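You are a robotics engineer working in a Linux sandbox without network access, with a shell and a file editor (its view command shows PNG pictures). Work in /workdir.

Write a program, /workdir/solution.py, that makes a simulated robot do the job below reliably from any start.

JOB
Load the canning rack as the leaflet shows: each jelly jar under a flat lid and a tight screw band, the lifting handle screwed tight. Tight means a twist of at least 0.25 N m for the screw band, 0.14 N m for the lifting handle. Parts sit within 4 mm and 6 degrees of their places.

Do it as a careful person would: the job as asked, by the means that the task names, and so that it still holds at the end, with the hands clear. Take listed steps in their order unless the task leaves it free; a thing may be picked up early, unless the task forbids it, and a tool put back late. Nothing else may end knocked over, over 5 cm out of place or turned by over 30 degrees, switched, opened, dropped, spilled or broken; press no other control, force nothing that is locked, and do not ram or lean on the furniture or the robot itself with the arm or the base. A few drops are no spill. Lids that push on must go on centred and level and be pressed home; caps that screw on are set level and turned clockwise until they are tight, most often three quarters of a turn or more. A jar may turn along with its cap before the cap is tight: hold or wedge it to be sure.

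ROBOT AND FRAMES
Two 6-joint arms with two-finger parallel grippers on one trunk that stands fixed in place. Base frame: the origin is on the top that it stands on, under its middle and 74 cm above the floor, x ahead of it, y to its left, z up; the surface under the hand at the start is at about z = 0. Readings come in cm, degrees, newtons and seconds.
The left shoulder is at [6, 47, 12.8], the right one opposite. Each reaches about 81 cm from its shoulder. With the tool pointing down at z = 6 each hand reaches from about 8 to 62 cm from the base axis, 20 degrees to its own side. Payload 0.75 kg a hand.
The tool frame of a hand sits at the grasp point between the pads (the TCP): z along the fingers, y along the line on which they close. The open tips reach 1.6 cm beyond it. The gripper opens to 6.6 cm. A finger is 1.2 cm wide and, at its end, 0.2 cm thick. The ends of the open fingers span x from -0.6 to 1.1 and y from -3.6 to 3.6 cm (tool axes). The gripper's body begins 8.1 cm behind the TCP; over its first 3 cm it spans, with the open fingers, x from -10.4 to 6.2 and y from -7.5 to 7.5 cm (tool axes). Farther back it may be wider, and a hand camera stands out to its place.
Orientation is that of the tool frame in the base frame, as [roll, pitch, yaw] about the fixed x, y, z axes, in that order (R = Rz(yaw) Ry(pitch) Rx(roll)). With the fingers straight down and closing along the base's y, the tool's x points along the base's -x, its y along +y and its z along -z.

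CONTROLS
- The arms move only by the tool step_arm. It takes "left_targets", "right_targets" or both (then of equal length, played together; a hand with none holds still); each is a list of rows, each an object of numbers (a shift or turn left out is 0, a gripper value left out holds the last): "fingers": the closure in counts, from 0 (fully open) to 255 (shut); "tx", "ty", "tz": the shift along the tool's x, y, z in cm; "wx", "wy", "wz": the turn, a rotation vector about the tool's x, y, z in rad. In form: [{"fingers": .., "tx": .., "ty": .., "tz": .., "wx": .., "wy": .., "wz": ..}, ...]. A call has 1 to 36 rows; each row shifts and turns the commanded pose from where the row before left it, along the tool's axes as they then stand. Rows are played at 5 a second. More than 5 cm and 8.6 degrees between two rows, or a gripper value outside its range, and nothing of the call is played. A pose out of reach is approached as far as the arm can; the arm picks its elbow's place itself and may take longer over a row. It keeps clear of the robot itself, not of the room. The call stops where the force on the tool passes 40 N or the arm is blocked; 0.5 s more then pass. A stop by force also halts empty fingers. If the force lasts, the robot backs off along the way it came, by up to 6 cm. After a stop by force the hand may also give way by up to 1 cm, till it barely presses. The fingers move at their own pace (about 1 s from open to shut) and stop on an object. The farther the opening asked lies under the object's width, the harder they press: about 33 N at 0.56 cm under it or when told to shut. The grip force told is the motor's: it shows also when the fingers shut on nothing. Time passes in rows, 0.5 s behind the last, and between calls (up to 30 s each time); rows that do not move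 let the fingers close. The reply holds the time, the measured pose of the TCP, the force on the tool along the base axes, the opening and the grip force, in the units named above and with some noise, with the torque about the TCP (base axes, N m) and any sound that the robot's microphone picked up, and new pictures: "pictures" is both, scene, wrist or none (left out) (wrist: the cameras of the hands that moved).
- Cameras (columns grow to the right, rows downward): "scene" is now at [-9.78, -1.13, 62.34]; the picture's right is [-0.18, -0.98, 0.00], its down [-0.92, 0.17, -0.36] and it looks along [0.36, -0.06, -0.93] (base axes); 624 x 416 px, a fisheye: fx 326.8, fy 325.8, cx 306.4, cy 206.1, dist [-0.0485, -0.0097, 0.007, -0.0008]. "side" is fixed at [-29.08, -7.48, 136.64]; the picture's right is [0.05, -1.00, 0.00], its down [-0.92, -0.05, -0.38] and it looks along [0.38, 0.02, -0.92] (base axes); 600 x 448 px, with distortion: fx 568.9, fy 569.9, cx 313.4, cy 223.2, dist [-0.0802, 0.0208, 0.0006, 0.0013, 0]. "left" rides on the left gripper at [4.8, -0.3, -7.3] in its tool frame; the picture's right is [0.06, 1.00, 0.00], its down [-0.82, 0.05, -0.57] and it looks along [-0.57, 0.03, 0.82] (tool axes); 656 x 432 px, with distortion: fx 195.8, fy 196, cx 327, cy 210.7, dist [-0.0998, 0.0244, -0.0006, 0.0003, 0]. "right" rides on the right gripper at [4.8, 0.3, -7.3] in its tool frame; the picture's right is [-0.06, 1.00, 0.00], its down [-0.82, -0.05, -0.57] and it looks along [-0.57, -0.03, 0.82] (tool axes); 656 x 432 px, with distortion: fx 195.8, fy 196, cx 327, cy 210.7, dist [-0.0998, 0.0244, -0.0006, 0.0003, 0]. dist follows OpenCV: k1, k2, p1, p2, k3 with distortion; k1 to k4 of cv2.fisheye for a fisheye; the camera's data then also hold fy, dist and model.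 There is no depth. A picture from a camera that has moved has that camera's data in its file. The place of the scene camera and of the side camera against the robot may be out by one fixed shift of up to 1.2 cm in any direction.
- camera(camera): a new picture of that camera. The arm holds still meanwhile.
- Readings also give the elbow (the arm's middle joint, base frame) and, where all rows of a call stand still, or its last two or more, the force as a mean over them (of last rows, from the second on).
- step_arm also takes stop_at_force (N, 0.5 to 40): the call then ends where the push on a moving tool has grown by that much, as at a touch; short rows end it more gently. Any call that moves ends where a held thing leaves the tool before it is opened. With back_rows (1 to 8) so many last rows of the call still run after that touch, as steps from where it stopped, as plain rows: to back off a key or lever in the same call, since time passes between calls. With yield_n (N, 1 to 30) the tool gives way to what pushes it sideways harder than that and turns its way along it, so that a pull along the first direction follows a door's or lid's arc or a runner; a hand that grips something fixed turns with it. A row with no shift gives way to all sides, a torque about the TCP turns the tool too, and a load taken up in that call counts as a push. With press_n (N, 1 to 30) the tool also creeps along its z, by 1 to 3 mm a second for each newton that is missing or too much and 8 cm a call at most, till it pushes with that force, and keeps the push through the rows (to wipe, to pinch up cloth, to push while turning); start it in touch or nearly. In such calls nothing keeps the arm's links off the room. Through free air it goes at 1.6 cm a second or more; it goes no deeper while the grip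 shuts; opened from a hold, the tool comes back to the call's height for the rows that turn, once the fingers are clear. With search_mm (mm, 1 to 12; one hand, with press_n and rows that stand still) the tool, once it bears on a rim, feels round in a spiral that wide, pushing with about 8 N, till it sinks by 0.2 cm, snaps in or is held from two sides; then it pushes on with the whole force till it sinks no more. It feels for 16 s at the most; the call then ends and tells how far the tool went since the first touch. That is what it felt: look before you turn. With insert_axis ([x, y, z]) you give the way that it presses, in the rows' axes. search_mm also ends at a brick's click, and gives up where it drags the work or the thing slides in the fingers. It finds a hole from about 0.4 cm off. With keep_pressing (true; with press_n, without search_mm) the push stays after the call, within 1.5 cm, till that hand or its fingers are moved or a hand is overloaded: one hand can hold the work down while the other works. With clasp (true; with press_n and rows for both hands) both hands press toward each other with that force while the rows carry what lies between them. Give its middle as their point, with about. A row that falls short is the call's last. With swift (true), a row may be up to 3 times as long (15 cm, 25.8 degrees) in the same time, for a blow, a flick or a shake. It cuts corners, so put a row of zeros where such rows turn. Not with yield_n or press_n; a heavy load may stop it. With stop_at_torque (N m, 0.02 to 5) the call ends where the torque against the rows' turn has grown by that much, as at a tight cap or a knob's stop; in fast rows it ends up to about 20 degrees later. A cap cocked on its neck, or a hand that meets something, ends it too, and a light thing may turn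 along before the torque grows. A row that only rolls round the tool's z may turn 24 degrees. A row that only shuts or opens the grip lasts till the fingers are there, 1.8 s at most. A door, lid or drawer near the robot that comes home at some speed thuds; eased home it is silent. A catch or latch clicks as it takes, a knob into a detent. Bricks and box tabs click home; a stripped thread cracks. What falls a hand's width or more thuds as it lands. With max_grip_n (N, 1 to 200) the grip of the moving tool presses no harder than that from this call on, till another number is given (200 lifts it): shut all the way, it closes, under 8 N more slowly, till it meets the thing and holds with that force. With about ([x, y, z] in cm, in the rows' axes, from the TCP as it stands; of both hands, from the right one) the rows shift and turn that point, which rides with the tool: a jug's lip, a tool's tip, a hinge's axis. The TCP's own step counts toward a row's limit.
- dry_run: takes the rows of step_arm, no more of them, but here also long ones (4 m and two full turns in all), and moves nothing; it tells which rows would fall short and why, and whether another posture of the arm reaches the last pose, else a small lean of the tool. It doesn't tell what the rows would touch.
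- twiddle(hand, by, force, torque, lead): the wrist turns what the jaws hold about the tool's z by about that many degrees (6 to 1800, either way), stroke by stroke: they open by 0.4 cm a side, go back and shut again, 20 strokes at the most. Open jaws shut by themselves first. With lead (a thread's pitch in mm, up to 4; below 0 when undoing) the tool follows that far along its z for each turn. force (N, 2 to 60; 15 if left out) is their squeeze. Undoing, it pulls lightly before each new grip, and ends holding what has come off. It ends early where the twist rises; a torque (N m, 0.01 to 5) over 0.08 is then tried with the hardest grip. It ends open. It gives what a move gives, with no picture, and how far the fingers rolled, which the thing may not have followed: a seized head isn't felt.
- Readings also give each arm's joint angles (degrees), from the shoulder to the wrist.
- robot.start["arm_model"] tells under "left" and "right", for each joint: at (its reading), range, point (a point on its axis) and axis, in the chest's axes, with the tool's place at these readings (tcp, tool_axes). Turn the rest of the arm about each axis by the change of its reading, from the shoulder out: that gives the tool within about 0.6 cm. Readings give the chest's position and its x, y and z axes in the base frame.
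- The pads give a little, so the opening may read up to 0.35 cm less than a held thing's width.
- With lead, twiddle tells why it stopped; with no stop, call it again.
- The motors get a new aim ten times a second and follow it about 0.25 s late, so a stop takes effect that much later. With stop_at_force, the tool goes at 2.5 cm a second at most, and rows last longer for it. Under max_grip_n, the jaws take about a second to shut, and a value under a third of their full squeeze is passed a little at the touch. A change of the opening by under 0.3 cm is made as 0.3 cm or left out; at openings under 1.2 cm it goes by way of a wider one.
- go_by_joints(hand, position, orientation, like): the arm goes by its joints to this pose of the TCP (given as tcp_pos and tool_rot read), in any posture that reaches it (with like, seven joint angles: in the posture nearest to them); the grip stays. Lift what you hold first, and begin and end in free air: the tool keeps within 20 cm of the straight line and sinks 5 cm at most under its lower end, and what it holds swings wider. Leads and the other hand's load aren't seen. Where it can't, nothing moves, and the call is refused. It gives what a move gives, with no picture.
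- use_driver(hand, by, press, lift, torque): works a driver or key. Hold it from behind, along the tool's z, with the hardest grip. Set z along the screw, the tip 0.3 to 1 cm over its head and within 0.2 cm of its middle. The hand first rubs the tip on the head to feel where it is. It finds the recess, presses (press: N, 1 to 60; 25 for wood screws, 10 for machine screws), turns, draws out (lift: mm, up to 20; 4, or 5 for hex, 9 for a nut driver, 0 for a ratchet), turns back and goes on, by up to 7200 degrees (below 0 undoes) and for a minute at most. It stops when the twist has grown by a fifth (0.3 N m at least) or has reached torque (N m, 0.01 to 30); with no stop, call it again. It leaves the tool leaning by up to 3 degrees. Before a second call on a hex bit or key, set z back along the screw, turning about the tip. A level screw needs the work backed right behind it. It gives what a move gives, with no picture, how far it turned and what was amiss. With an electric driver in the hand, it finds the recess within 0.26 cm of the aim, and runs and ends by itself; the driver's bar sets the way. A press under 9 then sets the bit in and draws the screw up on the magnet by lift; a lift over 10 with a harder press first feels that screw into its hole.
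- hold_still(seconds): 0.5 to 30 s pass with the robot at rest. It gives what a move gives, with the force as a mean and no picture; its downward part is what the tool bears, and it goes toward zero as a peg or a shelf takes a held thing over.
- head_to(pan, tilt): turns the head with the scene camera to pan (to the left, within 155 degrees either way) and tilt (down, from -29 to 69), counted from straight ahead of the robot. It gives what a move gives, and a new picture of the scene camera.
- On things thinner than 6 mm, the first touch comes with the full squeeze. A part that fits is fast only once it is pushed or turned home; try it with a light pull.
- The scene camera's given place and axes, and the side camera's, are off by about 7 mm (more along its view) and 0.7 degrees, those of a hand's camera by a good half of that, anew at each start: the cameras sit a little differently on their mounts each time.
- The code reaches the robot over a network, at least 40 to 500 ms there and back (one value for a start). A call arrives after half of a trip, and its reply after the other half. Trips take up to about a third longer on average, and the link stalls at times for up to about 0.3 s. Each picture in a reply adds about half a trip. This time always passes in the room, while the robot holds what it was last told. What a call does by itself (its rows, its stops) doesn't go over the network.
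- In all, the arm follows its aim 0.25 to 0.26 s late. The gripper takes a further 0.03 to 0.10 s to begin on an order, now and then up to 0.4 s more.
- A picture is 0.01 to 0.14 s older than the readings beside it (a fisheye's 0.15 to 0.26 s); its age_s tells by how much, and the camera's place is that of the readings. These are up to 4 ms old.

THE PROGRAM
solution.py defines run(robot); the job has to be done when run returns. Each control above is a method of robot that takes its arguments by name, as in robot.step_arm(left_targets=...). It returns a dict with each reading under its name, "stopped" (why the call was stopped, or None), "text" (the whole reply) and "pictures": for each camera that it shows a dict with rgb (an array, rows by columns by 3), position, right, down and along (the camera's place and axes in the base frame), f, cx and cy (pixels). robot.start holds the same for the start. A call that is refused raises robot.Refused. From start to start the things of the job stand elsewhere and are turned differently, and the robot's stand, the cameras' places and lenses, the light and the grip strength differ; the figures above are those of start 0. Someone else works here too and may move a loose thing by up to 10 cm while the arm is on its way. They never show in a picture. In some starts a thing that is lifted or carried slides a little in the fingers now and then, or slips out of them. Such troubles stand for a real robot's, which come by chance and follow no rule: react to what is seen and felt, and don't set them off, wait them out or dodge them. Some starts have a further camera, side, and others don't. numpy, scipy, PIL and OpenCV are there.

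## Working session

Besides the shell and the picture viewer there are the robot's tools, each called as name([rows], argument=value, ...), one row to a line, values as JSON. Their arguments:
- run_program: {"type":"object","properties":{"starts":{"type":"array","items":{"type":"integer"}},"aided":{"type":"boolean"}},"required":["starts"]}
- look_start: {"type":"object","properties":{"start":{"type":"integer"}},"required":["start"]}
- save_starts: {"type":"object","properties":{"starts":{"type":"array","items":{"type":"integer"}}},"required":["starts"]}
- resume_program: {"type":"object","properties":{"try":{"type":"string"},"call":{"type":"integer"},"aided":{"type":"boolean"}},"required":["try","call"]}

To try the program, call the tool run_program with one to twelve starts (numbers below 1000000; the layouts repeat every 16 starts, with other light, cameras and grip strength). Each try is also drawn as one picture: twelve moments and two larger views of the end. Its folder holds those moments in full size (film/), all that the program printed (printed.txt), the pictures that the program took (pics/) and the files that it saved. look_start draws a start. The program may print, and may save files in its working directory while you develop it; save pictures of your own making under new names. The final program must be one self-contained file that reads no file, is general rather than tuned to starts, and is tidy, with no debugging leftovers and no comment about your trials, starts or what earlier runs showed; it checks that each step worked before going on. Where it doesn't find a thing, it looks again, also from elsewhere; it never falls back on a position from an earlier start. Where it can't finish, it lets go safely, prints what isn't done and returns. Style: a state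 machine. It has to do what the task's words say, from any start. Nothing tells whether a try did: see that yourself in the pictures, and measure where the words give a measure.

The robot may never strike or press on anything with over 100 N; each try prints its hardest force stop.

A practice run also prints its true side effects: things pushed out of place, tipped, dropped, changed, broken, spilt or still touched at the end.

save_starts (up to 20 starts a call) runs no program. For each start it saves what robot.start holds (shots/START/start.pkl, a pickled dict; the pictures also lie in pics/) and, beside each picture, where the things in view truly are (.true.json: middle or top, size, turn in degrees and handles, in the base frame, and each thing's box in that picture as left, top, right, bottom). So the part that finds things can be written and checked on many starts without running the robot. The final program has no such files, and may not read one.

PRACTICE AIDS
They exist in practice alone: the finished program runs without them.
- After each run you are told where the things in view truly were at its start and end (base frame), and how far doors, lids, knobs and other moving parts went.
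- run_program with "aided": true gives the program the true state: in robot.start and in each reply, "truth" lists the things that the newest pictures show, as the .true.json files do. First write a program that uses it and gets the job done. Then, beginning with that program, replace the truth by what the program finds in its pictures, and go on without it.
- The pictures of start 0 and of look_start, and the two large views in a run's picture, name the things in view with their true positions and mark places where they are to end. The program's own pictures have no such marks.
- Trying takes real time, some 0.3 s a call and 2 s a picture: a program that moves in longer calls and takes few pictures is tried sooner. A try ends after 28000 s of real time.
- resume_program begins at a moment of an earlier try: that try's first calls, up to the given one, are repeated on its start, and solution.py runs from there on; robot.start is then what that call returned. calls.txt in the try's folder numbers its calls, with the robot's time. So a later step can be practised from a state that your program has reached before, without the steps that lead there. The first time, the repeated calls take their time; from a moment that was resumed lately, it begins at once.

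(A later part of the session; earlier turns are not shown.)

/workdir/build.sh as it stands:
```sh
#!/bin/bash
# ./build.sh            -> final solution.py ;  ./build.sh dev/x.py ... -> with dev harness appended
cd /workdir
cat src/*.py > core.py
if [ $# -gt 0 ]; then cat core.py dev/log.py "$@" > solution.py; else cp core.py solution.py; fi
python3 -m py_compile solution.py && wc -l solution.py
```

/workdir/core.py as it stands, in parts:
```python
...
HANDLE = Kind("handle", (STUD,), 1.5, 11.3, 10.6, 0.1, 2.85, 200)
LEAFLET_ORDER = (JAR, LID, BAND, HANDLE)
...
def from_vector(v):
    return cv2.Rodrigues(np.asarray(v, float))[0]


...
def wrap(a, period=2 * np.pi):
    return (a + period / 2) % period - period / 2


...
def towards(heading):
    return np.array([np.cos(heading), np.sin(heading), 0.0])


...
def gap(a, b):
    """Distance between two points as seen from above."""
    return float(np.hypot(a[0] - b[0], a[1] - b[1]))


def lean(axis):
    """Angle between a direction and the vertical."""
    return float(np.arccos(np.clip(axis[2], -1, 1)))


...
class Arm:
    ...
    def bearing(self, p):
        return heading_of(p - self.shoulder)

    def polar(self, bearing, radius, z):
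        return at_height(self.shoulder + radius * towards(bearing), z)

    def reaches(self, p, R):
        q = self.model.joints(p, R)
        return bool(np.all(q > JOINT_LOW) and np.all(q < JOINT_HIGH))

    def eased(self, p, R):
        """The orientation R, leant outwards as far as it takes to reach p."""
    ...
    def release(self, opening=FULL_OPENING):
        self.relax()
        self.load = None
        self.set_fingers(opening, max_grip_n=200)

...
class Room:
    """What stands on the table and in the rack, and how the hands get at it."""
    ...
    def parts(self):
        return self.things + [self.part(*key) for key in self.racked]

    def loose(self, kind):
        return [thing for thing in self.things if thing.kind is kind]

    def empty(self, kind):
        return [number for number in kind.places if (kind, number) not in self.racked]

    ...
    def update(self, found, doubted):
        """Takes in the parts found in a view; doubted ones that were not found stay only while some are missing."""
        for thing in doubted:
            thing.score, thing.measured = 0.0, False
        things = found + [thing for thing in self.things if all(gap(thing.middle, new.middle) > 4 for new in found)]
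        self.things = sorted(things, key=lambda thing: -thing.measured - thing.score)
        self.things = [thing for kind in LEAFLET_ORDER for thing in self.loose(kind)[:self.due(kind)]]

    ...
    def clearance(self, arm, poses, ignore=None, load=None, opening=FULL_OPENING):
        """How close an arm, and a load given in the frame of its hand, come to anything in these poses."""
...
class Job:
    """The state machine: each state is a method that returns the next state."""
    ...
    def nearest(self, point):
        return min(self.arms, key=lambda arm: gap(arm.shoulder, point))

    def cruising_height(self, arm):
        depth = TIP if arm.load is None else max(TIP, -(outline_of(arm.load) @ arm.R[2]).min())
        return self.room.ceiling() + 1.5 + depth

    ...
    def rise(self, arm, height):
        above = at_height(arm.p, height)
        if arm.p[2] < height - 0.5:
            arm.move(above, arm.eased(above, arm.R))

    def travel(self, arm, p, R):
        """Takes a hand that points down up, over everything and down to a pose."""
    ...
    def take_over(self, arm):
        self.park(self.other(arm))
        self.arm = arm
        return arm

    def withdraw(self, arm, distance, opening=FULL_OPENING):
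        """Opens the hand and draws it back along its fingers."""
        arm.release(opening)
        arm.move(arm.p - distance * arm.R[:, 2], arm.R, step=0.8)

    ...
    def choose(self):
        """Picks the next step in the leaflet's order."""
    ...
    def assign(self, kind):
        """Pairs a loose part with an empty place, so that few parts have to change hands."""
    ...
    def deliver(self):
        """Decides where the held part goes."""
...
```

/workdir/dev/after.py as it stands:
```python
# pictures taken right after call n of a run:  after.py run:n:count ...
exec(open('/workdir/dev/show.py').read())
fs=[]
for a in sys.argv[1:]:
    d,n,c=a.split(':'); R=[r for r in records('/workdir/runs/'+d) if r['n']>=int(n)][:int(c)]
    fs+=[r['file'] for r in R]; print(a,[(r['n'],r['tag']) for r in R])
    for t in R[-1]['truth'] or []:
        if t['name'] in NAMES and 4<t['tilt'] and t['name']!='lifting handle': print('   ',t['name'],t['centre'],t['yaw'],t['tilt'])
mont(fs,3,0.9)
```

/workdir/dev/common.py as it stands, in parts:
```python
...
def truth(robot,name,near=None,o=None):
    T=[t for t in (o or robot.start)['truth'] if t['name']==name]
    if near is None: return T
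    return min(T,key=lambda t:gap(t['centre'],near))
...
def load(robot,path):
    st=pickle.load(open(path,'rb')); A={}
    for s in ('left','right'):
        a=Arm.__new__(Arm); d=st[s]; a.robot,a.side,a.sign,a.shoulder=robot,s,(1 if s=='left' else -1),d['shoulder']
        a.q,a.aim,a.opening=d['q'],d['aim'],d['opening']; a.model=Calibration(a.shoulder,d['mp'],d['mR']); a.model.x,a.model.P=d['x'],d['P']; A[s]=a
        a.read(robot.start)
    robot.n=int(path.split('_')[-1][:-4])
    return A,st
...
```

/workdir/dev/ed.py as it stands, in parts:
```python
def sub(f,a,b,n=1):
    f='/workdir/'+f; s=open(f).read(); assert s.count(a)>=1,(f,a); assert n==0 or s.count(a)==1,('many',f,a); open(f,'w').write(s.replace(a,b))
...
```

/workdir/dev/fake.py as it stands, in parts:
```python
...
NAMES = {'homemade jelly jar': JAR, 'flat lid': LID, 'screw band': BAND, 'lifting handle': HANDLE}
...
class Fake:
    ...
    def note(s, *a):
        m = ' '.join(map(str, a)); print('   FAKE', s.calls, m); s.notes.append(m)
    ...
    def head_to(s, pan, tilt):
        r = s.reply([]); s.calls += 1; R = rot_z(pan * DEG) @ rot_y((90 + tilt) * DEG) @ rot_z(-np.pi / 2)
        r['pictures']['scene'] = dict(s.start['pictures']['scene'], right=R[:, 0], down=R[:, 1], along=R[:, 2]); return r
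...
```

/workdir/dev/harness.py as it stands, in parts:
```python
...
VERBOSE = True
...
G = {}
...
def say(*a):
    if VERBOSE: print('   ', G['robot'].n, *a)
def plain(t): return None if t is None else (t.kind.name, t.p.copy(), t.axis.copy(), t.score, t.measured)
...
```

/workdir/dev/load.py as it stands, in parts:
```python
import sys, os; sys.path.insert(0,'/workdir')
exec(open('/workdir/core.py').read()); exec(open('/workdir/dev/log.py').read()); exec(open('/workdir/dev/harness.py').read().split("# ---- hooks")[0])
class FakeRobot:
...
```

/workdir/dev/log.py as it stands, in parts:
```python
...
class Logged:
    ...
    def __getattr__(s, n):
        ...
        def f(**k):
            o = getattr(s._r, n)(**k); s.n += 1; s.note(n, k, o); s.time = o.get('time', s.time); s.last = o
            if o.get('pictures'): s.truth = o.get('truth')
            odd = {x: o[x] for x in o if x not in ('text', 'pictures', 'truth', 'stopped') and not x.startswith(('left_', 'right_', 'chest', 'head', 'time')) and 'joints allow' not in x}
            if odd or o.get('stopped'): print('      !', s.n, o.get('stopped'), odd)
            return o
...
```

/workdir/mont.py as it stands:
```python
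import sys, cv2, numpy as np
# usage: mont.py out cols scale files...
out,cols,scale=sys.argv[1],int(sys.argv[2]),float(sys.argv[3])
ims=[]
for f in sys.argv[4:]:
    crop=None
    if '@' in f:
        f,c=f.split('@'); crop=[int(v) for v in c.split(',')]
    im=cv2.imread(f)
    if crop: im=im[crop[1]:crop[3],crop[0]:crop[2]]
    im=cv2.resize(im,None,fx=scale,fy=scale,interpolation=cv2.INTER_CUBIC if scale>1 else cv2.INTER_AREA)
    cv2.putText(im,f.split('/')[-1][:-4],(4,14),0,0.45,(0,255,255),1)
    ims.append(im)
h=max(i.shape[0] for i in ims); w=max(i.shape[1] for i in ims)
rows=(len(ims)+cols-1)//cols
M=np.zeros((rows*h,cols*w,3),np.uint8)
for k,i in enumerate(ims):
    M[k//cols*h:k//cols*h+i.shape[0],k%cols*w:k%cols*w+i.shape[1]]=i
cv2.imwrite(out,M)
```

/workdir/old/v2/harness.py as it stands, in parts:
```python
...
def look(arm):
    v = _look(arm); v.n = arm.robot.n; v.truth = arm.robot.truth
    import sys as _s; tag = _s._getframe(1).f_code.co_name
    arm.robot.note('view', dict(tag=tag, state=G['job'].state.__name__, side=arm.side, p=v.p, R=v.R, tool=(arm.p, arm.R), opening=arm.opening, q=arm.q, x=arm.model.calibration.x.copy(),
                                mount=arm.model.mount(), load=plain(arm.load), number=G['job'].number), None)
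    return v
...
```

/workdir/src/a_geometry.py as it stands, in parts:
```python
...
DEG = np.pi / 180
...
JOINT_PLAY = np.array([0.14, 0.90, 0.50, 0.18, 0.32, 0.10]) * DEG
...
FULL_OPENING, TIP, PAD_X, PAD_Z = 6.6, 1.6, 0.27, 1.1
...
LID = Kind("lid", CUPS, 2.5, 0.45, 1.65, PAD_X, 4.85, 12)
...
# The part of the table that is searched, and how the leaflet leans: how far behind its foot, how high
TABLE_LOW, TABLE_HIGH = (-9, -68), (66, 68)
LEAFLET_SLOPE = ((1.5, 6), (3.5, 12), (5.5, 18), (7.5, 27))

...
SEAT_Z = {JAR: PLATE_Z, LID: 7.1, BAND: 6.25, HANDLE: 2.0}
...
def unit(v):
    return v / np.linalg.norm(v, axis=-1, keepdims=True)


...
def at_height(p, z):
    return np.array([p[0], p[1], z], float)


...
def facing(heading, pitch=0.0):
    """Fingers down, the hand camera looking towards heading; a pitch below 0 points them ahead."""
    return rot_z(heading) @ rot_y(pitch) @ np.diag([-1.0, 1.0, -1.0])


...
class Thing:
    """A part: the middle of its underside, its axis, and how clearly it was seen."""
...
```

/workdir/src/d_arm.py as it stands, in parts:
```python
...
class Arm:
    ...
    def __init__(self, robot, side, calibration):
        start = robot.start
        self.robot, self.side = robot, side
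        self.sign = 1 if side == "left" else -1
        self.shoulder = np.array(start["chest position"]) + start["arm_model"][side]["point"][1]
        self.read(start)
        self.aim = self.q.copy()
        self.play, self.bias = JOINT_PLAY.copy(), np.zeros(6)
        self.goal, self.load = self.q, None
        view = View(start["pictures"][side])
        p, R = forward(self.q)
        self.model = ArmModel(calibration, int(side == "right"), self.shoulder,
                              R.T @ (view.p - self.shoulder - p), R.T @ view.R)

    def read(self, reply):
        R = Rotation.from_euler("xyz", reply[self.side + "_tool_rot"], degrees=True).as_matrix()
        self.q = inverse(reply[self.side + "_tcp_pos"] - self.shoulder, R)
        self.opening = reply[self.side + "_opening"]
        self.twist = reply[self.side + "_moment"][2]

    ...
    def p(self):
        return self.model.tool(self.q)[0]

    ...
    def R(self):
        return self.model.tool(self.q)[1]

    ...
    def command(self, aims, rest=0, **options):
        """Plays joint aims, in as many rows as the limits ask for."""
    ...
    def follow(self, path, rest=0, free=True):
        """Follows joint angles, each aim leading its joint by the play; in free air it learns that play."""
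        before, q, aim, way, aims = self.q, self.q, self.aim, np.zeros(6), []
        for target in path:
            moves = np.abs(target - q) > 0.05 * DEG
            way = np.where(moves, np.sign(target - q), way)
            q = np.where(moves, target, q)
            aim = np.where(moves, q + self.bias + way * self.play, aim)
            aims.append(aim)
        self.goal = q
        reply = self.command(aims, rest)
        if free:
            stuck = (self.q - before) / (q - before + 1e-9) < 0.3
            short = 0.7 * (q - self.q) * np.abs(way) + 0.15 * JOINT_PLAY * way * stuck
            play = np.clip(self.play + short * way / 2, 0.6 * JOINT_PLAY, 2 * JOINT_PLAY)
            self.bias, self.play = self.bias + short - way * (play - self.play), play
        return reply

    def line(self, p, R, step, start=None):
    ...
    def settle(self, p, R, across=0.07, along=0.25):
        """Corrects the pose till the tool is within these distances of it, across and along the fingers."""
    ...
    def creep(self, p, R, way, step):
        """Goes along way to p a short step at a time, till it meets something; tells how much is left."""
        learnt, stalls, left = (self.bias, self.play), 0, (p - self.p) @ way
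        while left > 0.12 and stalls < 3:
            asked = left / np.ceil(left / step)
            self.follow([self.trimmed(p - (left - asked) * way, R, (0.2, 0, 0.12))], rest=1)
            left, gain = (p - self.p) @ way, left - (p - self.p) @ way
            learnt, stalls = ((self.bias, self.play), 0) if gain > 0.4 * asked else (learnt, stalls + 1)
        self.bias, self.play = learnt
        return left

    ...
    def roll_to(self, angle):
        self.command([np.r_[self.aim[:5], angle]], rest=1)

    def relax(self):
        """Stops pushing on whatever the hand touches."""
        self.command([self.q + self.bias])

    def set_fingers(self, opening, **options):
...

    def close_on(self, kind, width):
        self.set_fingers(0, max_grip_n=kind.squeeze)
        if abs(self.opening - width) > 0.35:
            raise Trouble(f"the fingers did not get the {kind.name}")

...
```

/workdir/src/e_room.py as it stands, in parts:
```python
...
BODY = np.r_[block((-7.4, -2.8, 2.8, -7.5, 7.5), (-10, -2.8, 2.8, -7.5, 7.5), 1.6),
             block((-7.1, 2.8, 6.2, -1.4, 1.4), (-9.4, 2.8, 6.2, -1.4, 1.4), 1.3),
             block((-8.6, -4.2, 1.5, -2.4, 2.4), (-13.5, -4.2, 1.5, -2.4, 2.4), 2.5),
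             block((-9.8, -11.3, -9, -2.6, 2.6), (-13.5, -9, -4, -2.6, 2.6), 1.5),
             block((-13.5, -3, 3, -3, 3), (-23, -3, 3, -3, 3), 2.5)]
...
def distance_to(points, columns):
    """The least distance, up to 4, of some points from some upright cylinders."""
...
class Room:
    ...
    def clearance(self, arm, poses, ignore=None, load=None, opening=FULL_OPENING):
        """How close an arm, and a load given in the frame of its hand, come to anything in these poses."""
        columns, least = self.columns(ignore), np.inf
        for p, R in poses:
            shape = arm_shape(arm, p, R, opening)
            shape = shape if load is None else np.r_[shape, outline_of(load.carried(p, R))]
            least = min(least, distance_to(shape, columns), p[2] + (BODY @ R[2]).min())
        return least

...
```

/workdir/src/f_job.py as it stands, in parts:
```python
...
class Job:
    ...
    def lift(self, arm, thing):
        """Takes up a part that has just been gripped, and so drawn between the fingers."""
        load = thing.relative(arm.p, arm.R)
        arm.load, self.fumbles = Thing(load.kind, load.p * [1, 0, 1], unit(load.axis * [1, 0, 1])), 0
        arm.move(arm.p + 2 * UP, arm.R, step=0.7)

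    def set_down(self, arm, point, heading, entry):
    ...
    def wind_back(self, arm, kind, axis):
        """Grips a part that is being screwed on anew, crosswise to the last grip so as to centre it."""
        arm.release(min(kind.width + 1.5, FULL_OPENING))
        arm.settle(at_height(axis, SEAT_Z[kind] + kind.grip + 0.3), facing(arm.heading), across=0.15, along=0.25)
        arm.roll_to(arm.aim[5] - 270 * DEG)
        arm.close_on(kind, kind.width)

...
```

```bash
cd /workdir; python3 dev/after.py 020_start111:101:1 020_start113:118:3 020_start114:278:1 020_start103:251:4; sed -n 84,96p runs/020_start113/printed.txt | cut -c1-200; sed -n 72,92p runs/020_start111/printed.txt | cut -c1-200
```

```text
020_start111:101:1 [(108, 'scene')]
    homemade jelly jar [33.8, 18.4, 2.7] -56.0 92
020_start113:118:3 [(129, 'view_place'), (131, 'spot_again'), (133, 'spot_again')]
020_start114:278:1 [(285, 'scene')]
    flat lid [29.9, -18.3, 0.9] 143.0 164
020_start103:251:4 [(258, 'scene'), (260, 'spot_again'), (262, 'spot_again'), (269, 'view_place')]
    flat lid [34.8, -38.6, 0.5] -68.0 10
    131 spot [43.75 45.75  0.  ] -> jar [43.51 45.91  0.  ] 1.00 err [-0.39  0.51  0.  ] tilt 0.0/0.0 BIG
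    133 spot [43.51 45.91  0.  ] -> jar [43.49 45.89  0.  ] 1.00 err [-0.41  0.49  0.  ] tilt 0.0/0.0 BIG
    135 settle left [43.76 45.88  8.5 ] from [-0.27  0.    0.  ] to [-0.03  0.02 -0.11] tilt 0.3 calls 2
    141 creep left 0.03 [43.76 45.88  5.3 ] miss [ 0.02 -0.07  0.03] F [2.9 0.5 6. ] calls 6
    142 grip left 5.51 25.6 moved [ 0.01 -0.04 -0.03] M [ 0.14 -0.14  0.01]
143 t=245 put_in_rack left jar 3
    146 rack True [35.03 10.99] 3.7 [0.03 0.29]
put_in_rack: the jar has left the fingers
146 t=256 recover left jar 3
152 t=269 survey left jar 3
    153    survey lid [ 28.5 -22.    1.5] 0.93 err [-0.1   0.    0.03] tilt 0.0/0.0
    153    survey lid [ 27.5 -14.    1.5] 0.92 err [-0.1   0.1   0.03] tilt 0.0/0.0
    153    survey lid [26.5 -6.   1.5] 0.87 err [-0.1   0.2   0.03] tilt 0.0/0.0
    98 creep left -0.03 [38.31 22.17  5.3 ] miss [-0.02  0.01 -0.03] F [ 2.3 -0.9  5. ] calls 6
    99 grip left 5.51 29.0 moved [-0.03 -0.02 -0.02] M [0.02 0.53 0.02]
100 t=166 put_in_rack left jar 3
      ! 101 stopped in row 5 (left hand): the held thing left the tool; the commanded pose is now the measured one {'stopped in row 5 (left hand)': 'the held thing left the tool; the commanded pose is
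put_in_rack: the left hand was stopped: stopped in row 5 (left hand): the held thing left the tool; the commanded pose is now the measured one
101 t=168 recover left jar 3
107 t=177 survey left jar 3
    108    survey jar [14. 31.  0.] 0.79 err [-0.5  1.   0. ] tilt 0.0/0.0 BIG
    108    survey lid [ 29.5  -29.75   1.5 ] 0.89 err [-1.   -1.05  0.03] tilt 0.0/0.0 BIG
    108    survey lid [ 30.  -21.5   1.5] 0.89 err [-0.6  -0.8   0.03] tilt 0.0/0.0 BIG
    108    survey lid [ 30.   -13.25   1.5 ] 0.85 err [-0.8  -0.55  0.03] tilt 0.0/0.0 BIG
    108    survey lid [ 29.25 -37.75   1.5 ] 0.82 err [-1.05 -1.05  0.03] tilt 0.0/0.0 BIG
    108    survey band [  5.5  -16.75   0.  ] 0.86 err [-1.4  -0.25  0.05] tilt 0.0/0.0 BIG
    108    survey band [  8.   -28.75   0.  ] 0.85 err [-1.6  -0.45  0.05] tilt 0.0/0.0 BIG
    108    survey band [ 39.25 -12.5    0.  ] 0.84 err [-0.55 -0.6   0.05] tilt 0.0/0.0 BIG
    108    survey band [ 19.75 -39.75   0.  ] 0.81 err [-1.55 -0.95  0.05] tilt 0.0/0.0 BIG
    108    survey handle [37.38 29.89  1.5 ] 0.76 err [-0.12  0.58  0.  ] tilt 90.0/90.0 BIG
108 t=179 search left jar 3
      ! 131 stopped in row 16 (left hand): the arm was blocked; the commanded pose is now the measured one {'stops so far': 1, 'stopped in row 16 (left hand)': 'the arm was blocked; the commanded pose
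search: the left hand was stopped: stopped in row 16 (left hand): the arm was blocked; the commanded pose is now the measured one
131 t=224 recover left jar 3
```

View /tmp/m.png

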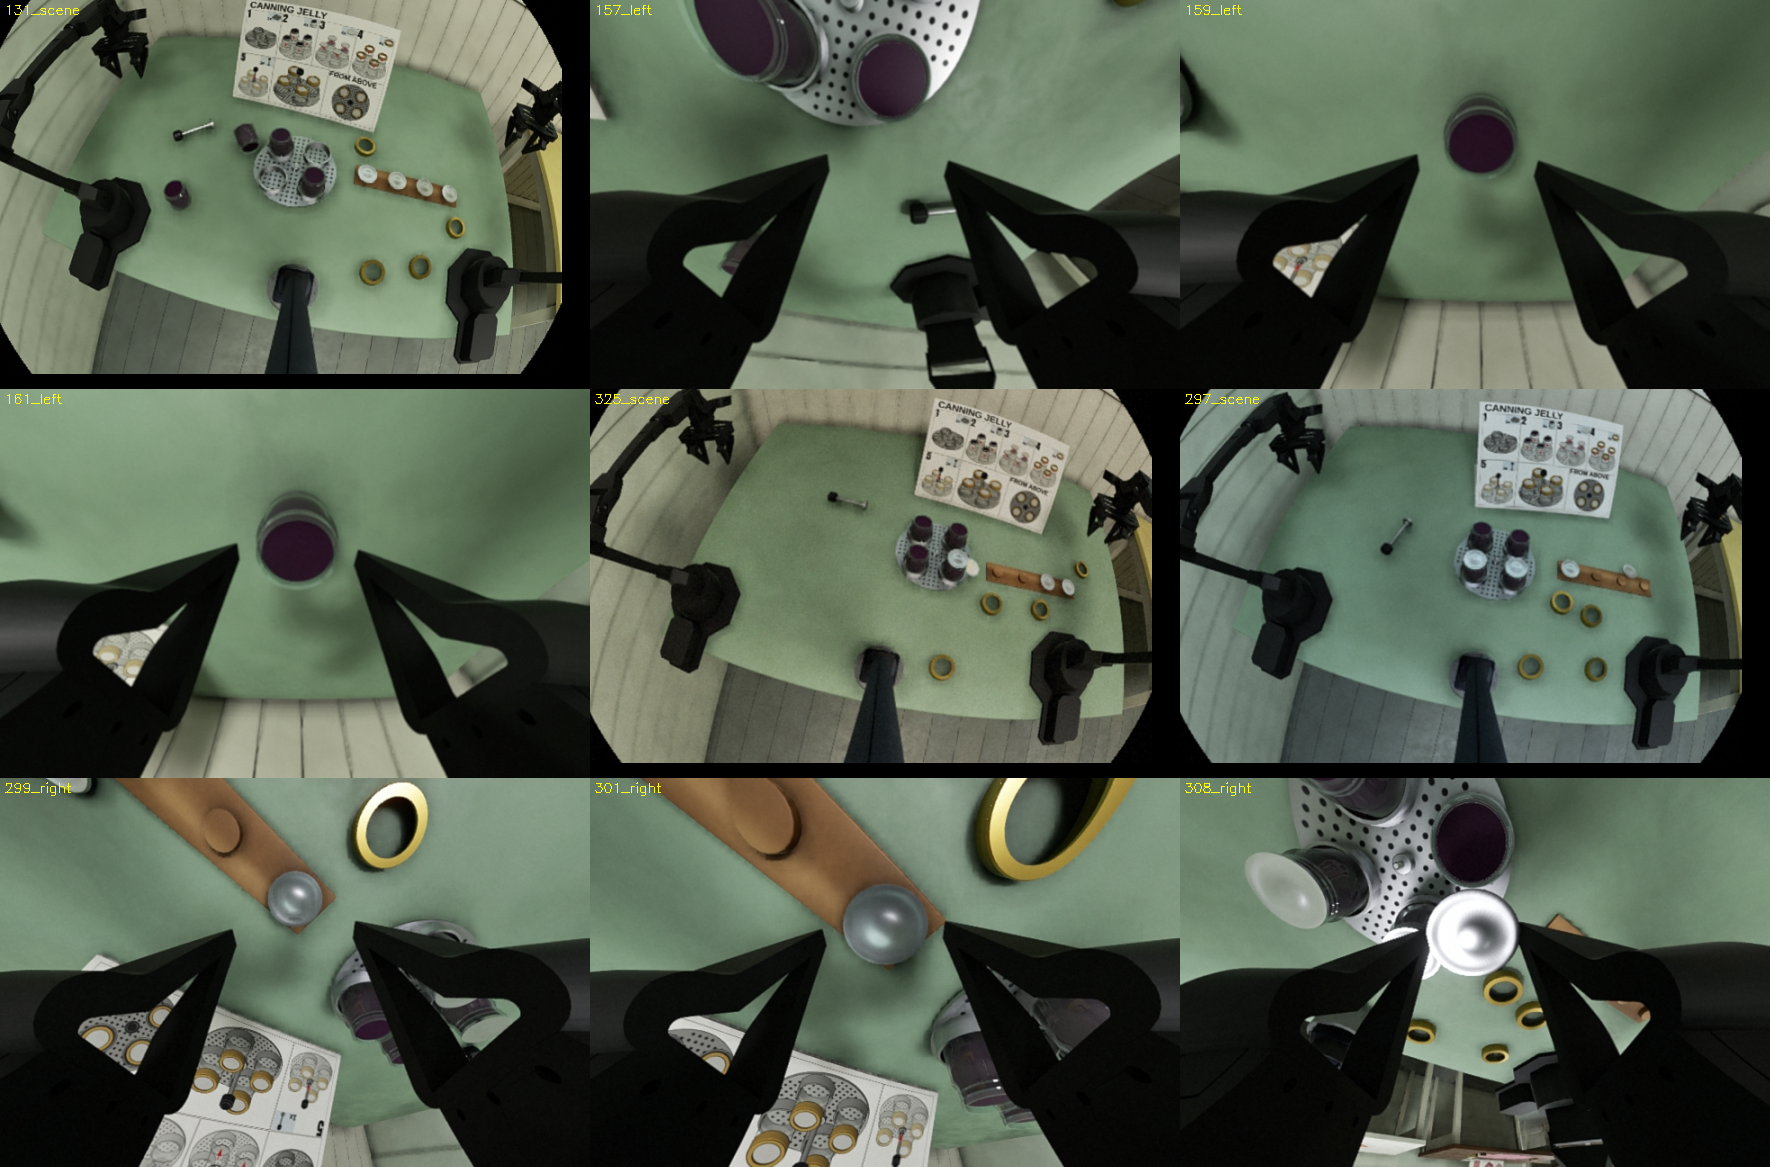

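```bash
cd /workdir; cat dev/ed.py; cat > /tmp/e1.py <<'EOF'
exec(open('/workdir/dev/ed.py').read())
A='/workdir/src/d_arm.py'; J='/workdir/src/f_job.py'; R='/workdir/src/e_room.py'; G='/workdir/src/a_geometry.py'
sub(A,"""        self.play, self.bias = JOINT_PLAY.copy(), np.zeros(6)
""","""        self.play, self.bias, self.sag = JOINT_PLAY.copy(), np.zeros(6), np.zeros(6)
""")
sub(A,"""            self.bias, self.play = self.bias + short - way * (play - self.play), play
""","""            self.bias, self.play = self.bias + short - way * (play - self.play), play
            self.sag = self.sag + 0.15 * (self.bias - self.sag) * np.abs(way)
""")
sub(A,"learnt, stalls, left = (self.bias, self.play), 0, (p - self.p) @ way","learnt, stalls, left = (self.bias, self.play, self.sag), 0, (p - self.p) @ way")
sub(A,"learnt, stalls = ((self.bias, self.play), 0) if","learnt, stalls = ((self.bias, self.play, self.sag), 0) if")
sub(A,"        self.bias, self.play = learnt\n","        self.bias, self.play, self.sag = learnt\n")
sub(A,"""        self.command([np.r_[self.aim[:5], angle]], rest=1)

    def relax(self):
        \"\"\"Stops pushing on whatever the hand touches.\"\"\"
        self.command([self.q + self.bias])
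""","""        self.command([np.r_[self.aim[:5], angle]], rest=1)

    def relax(self):
        \"\"\"Aims each joint at the middle of its play, so that it neither pushes nor drifts.\"\"\"
        self.command([self.q + (self.bias + 2 * self.sag) / 3])
""")
sub(A,"""    def close_on(self, kind, width):
        self.set_fingers""","""    def close_on(self, kind, width):
        self.relax()
        self.set_fingers""")
sub(J,"""        arm.settle(at_height(axis, SEAT_Z[kind] + kind.grip + 0.3), facing(arm.heading), across=0.15, along=0.25)
        arm.roll_to(arm.aim[5] - 270 * DEG)
""","""        for roll in (270 * DEG, 0):
            arm.settle(at_height(axis, SEAT_Z[kind] + kind.grip + 0.2), facing(arm.heading), across=0.17, along=0.25)
            if roll:
                arm.relax()
                arm.roll_to(arm.aim[5] - roll)
""")
sub(J,"""        arm.load, self.fumbles = Thing(load.kind, load.p * [1, 0, 1], unit(load.axis * [1, 0, 1])), 0
""","""        arm.load, self.fumbles = Thing(load.kind, load.p * [1, 0, 1], unit(load.axis * [1, 0, 1])), 0
        arm.load.p[2] += max(TIP - arm.load.p[2], 0) * (load.kind is LID)
""")
sub(R,"            least = min(least, distance_to(shape, columns), p[2] + (BODY @ R[2]).min())",
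"            least = min(least, distance_to(shape, columns), p[2] + (BODY @ R[2]).min(), WALL_Y - np.abs(shape[:, 1]).max())")
sub(G,"TABLE_LOW, TABLE_HIGH = (-9, -68), (66, 68)\n","TABLE_LOW, TABLE_HIGH, WALL_Y = (-9, -68), (66, 68), 69\n")
H='/workdir/dev/harness.py'
sub(H,"    if VERBOSE: print('   ', G['robot'].n, *a)","    if VERBOSE: print('   ', G['robot'].n, *a, file=LOG, flush=True)")
sub(H,"G = {}\n","""G = {}
LOG = open('verbose.txt', 'w')
_print = print
def print(*a, file=None, **k):
    _print(*a, file=LOG, flush=True)
    if file is None and not str(a[0]).isdigit(): _print(G['robot'].n if 'robot' in G else '', *a, **k)
""")
sub('/workdir/dev/log.py',"and 'joints allow' not in x}","and 'joints allow' not in x and 'stops so far' not in x and not x.startswith('stopped in')}")
EOF
python3 /tmp/e1.py; python3 - <<'EOF'
import pickle,numpy as np
for n in range(16):
    T=pickle.load(open(f'/workdir/shots/{n}/truth.pkl','rb'))
    ys=[t['centre'][1] for t in T if t['name'] not in('leaflet',)]
    print(n,min(ys),max(ys),sorted(set(t['name'] for t in T)-{'homemade jelly jar','flat lid','screw band','lifting handle','canning rack','lid board','leaflet'}))
print(T[0])
EOF
```

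```text
def sub(f,a,b,n=1):
    f='/workdir/'+f; s=open(f).read(); assert s.count(a)>=1,(f,a); assert n==0 or s.count(a)==1,('many',f,a); open(f,'w').write(s.replace(a,b))
def between(f,a,b,new):
    f='/workdir/'+f; s=open(f).read(); assert s.count(a)==1,(f,a,s.count(a)); i=s.index(a); j=s.index(b,i+1) if b else len(s); open(f,'w').write(s[:i]+new+s[j:])
0 -47.8 41.8 []
1 -30.0 45.4 []
2 -57.9 32.6 []
3 -39.5 37.9 []
4 -58.0 31.5 []
5 -34.4 50.7 []
6 -32.7 49.3 []
7 -43.2 42.3 []
8 -39.8 52.3 []
9 -32.3 56.4 []
10 -31.0 59.3 []
11 -45.4 38.9 []
12 -52.5 29.9 []
13 -45.7 37.5 []
14 -50.4 41.9 []
15 -38.8 34.1 []
{'name': 'canning rack', 'centre': [28.8, 5.0, 1.7], 'size': [20.2, 20.2, 3.4], 'yaw': -90.0, 'tilt': 0, 'foot_top_z': [0.0, 3.4], 'box': [227, -40, 416, 145]}Traceback (most recent call last):
  File "/tmp/e1.py", line 3, in <module>
    sub(A,"""        self.play, self.bias = JOINT_PLAY.copy(), np.zeros(6)
    ~~~^^^^^^^^^^^^^^^^^^^^^^^^^^^^^^^^^^^^^^^^^^^^^^^^^^^^^^^^^^^^^^^^^^^
    ""","""        self.play, self.bias, self.sag = JOINT_PLAY.copy(), np.zeros(6), np.zeros(6)
    ^^^^^^^^^^^^^^^^^^^^^^^^^^^^^^^^^^^^^^^^^^^^^^^^^^^^^^^^^^^^^^^^^^^^^^^^^^^^^^^^^^^^^^^^^^^
    """)
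    ^^^^
  File "<string>", line 2, in sub
FileNotFoundError: [Errno 2] No such file or directory: '/workdir//workdir/src/d_arm.py'
```

```bash
cd /workdir; python3 mont.py /tmp/m.png 4 0.75 $(for n in 0 1 2 3 4 5 6 7 8 9 10 11 12 13 14 15; do ls shots/$n/pics/*scene.png | head -1; done)
```

```text
(no output)
```

View /tmp/m.png

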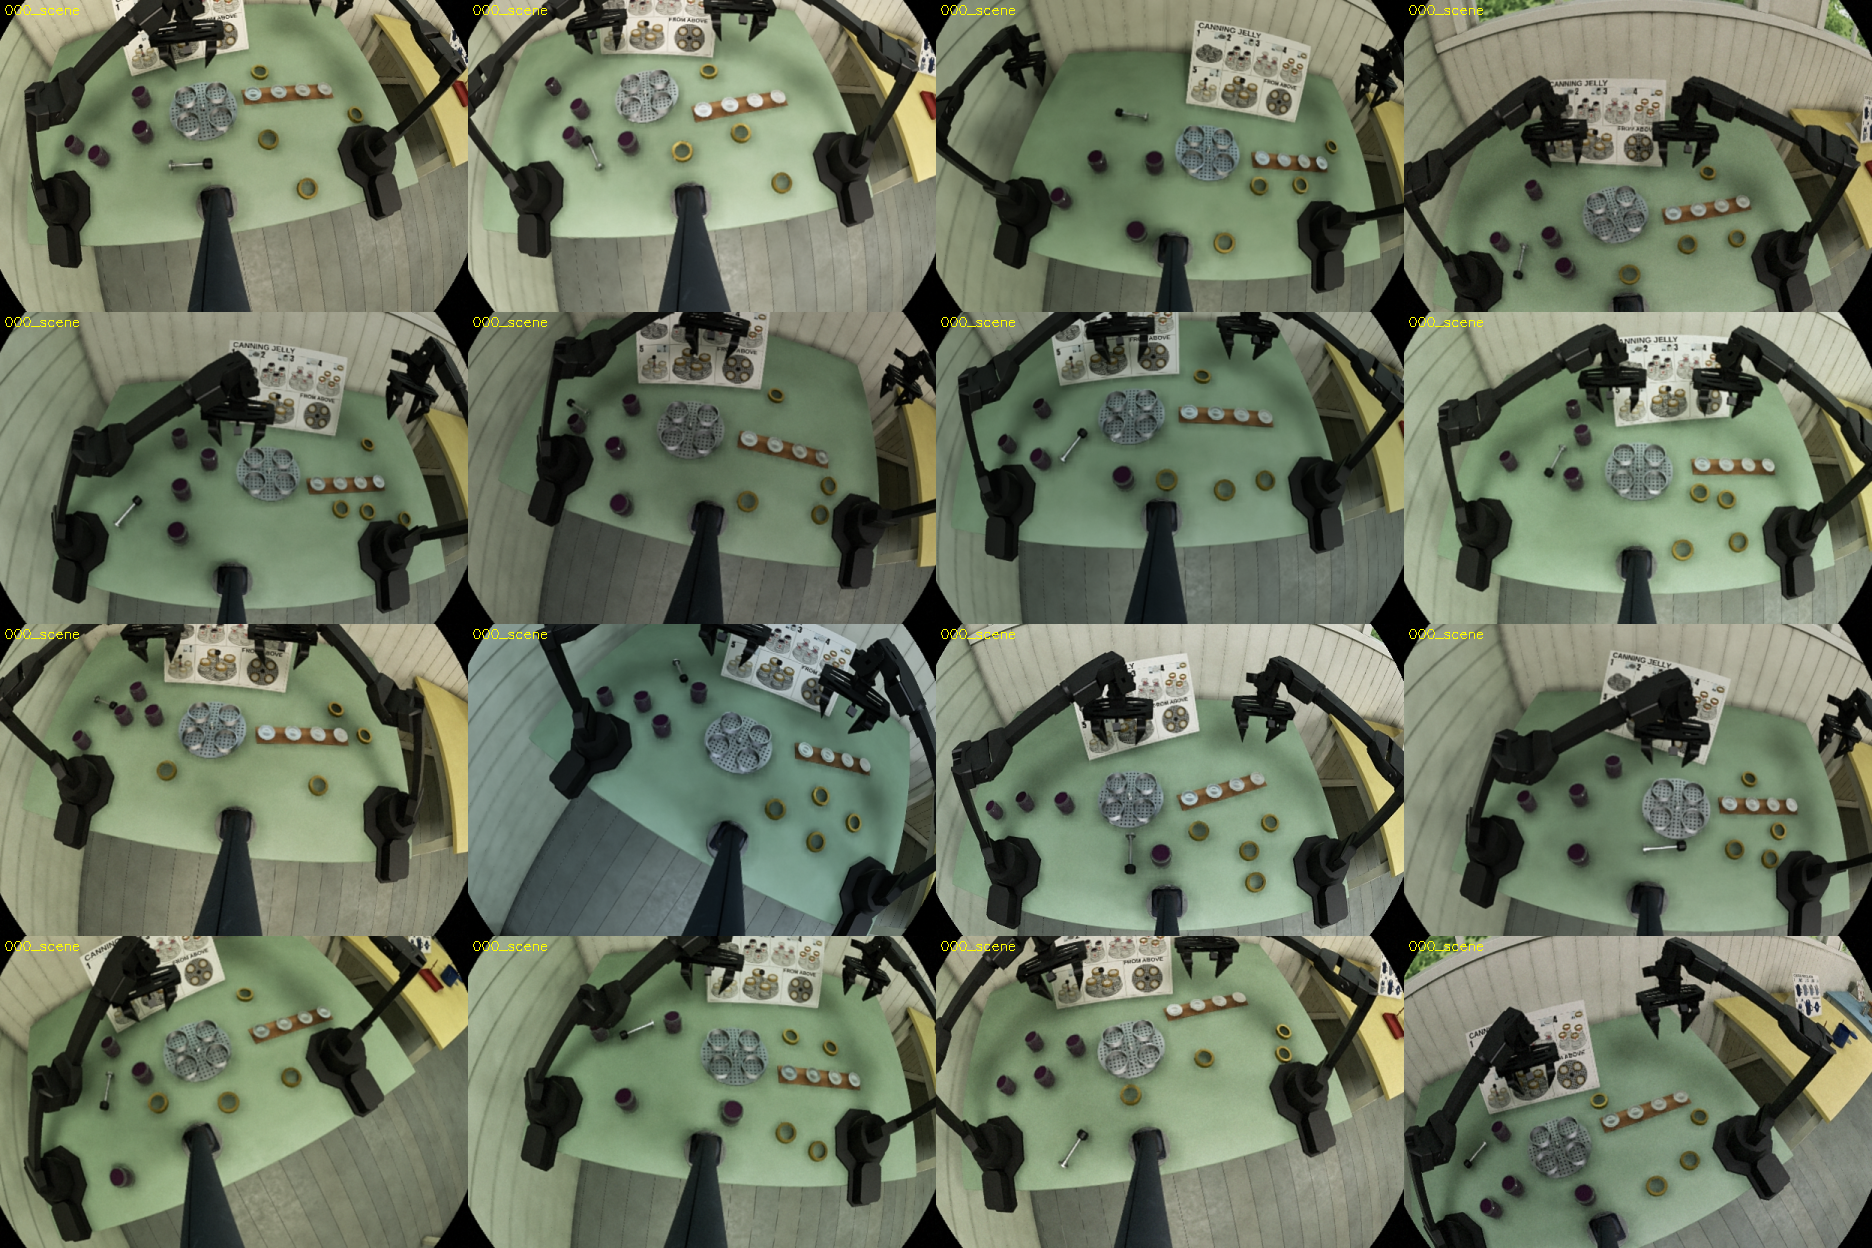

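```bash
cd /workdir; sed -i "s#'/workdir/src/#'src/#g; s#'/workdir/dev/harness.py'#'dev/harness.py'#; s#sub('/workdir/dev/log.py'#sub('dev/log.py'#; s#WALL_Y - np.abs(shape\[:, 1\]).max())#max(WALL_Y - np.abs(shape[:, 1]).max(), 0.3))#" /tmp/e1.py; python3 /tmp/e1.py
cat > dev/drops.py <<'EOF'
# dataset: deliberate drops, each followed by a ring of hand views
def ring_views(job, point, kind, tag):
    arm = job.take_over(job.nearest(point)); bearing = arm.bearing(point)
    centre = arm.polar(bearing, np.clip(gap(point, arm.shoulder), 24, 52), max(14, job.cruising_height(arm) + kind.height * 0.7))
    turns = np.array([-150, -90, -30, 30, 90, 150]) * DEG
    if wrap(arm.heading - bearing) > 0: turns = turns[::-1]
    G['robot'].note('ring', dict(kind=kind.name, point=point, scenery=job.room.scenery, racked=[plain(t) for t in job.room.parts()]), None)
    for turn in turns:
        p, R = centre - 3 * towards(bearing + turn), facing(bearing + turn)
        if job.room.clearance(arm, [(p, arm.eased(p, R))]) > 1:
            job.travel(arm, p, R); arm.look()
    G['robot'].note('ring_end', {}, None)
def drop_state(self):
    arm, kind, rng = self.arm, self.arm.load.kind, G['rng']
    if kind is HANDLE and lean(-arm.load.axis) > 45 * DEG and G['stand']: return self.stand_handle
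    keep = G['keep'].get(kind.name, 0)
    if len(kind.places) - len(self.room.empty(kind)) < keep: return old_deliver(self)
    rack = self.calibration.rack; here = arm.p
    for _ in range(200):
        u = rng.random()
        point = here + towards(rng.uniform(0, 6.3)) * rng.uniform(0, 4) if u < 0.2 else rack + towards(rng.uniform(0, 6.3)) * rng.uniform(0, 13)
        if gap(point, arm.shoulder) < 55 and all(gap(point, x) > 5 for x in G['dropped']): break
    R = from_vector(towards(rng.uniform(0, 6.3)) * rng.uniform(0, 30) * DEG) @ facing(arm.bearing(point) + rng.uniform(-1.5, 1.5))
    p = at_height(point, self.cruising_height(arm) + rng.uniform(0.7, 2))
    if not arm.reaches(p, R): R = facing(arm.bearing(point))
    self.travel(arm, p, R); arm.release(); arm.command([arm.aim], rest=5)
    G['dropped'].append(point); G['count'][kind.name] += 1; print('DROP', kind.name, point)
    self.rise(arm, 16)
    T = [t for t in G['robot'].head_to(pan=0, tilt=62)['truth'] if NAMES.get(t['name']) is kind]
    ring_views(self, point, kind, 'ring')
    return self.choose
def choose_drop(self):
    if self.unchecked: return self.inspect
    for kind in LEAFLET_ORDER:
        done = len(kind.places) - len(self.room.empty(kind))
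        todo = [t for t in self.room.loose(kind) if t.upright or kind is HANDLE]
        if done + G['count'][kind.name] < len(kind.places) and todo:
            self.room.things = [t for t in self.room.things if all(gap(t.middle, x) > 6 for x in G['dropped']) or t.kind is not kind] or self.room.things
            if self.room.loose(kind): return self.assign(kind)
    return None
old_deliver = Job.deliver
Job.deliver = lambda self: drop_state(self); Job.deliver.__name__ = 'deliver'
Job.choose = lambda self: choose_drop(self); Job.choose.__name__ = 'choose'
Job.search = Job.choose
Job.screw_band = lambda self: (self.withdraw(self.arm, 2.5), self.choose)[1]
Room.complete = lambda self: True
_run = run
def run(robot):
    seed = int(abs(robot.start['left_tcp_pos'][0]) * 1000 + abs(robot.start['right_tcp_pos'][1]) * 77); rng = G['rng'] = np.random.default_rng(seed)
    jars = int(rng.choice([1, 2, 4, 4, 4])); lids = 0 if jars < 4 else int(rng.choice([0, 1, 4]))
    G.update(keep={'jar': jars, 'lid': lids, 'band': int(rng.choice([0, 1])) * (lids == 4)}, count=Counter(), dropped=[], stand=rng.random() < 0.6)
    print('keep', G['keep'])
    _run(robot)
STOP_AT = lambda job: job.troubles > 5 or G['robot'].n > 750
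PATIENCE = 200
EOF
./build.sh dev/harness.py dev/drops.py; python3 dev/fake.py 0 4; python3 - <<'EOF'
import pickle,numpy as np
for n in range(16):
    s=pickle.load(open(f'/workdir/shots/{n}/start.pkl','rb'))
    seed = int(abs(s['left_tcp_pos'][0]) * 1000 + abs(s['right_tcp_pos'][1]) * 77); rng=np.random.default_rng(seed)
    jars = int(rng.choice([1, 2, 4, 4, 4])); lids = 0 if jars < 4 else int(rng.choice([0, 1, 4])); print(n,jars,lids,end=' | ')
EOF
```

```text
2091 solution.py
0 L0 OK calls 903 rows 4530 cpu 15 {'relay': 3, 'survey': 2, 'search': 0, 'recover': 0, 'look_closer': 0}
1 L1 OK calls 953 rows 4488 cpu 16 {'relay': 6, 'survey': 2, 'search': 0, 'recover': 0, 'look_closer': 0}
2 L2 OK calls 904 rows 4305 cpu 14 {'relay': 3, 'survey': 2, 'search': 0, 'recover': 0, 'look_closer': 0}
3 L3 OK calls 911 rows 4471 cpu 15 {'relay': 4, 'survey': 2, 'search': 0, 'recover': 0, 'look_closer': 0}
0 4 1 | 1 4 4 | 2 4 4 | 3 4 1 | 4 4 4 | 5 4 0 | 6 4 4 | 7 4 1 | 8 2 0 | 9 4 1 | 10 4 4 | 11 4 4 | 12 4 0 | 13 4 0 | 14 4 4 | 15 1 0 | 
```

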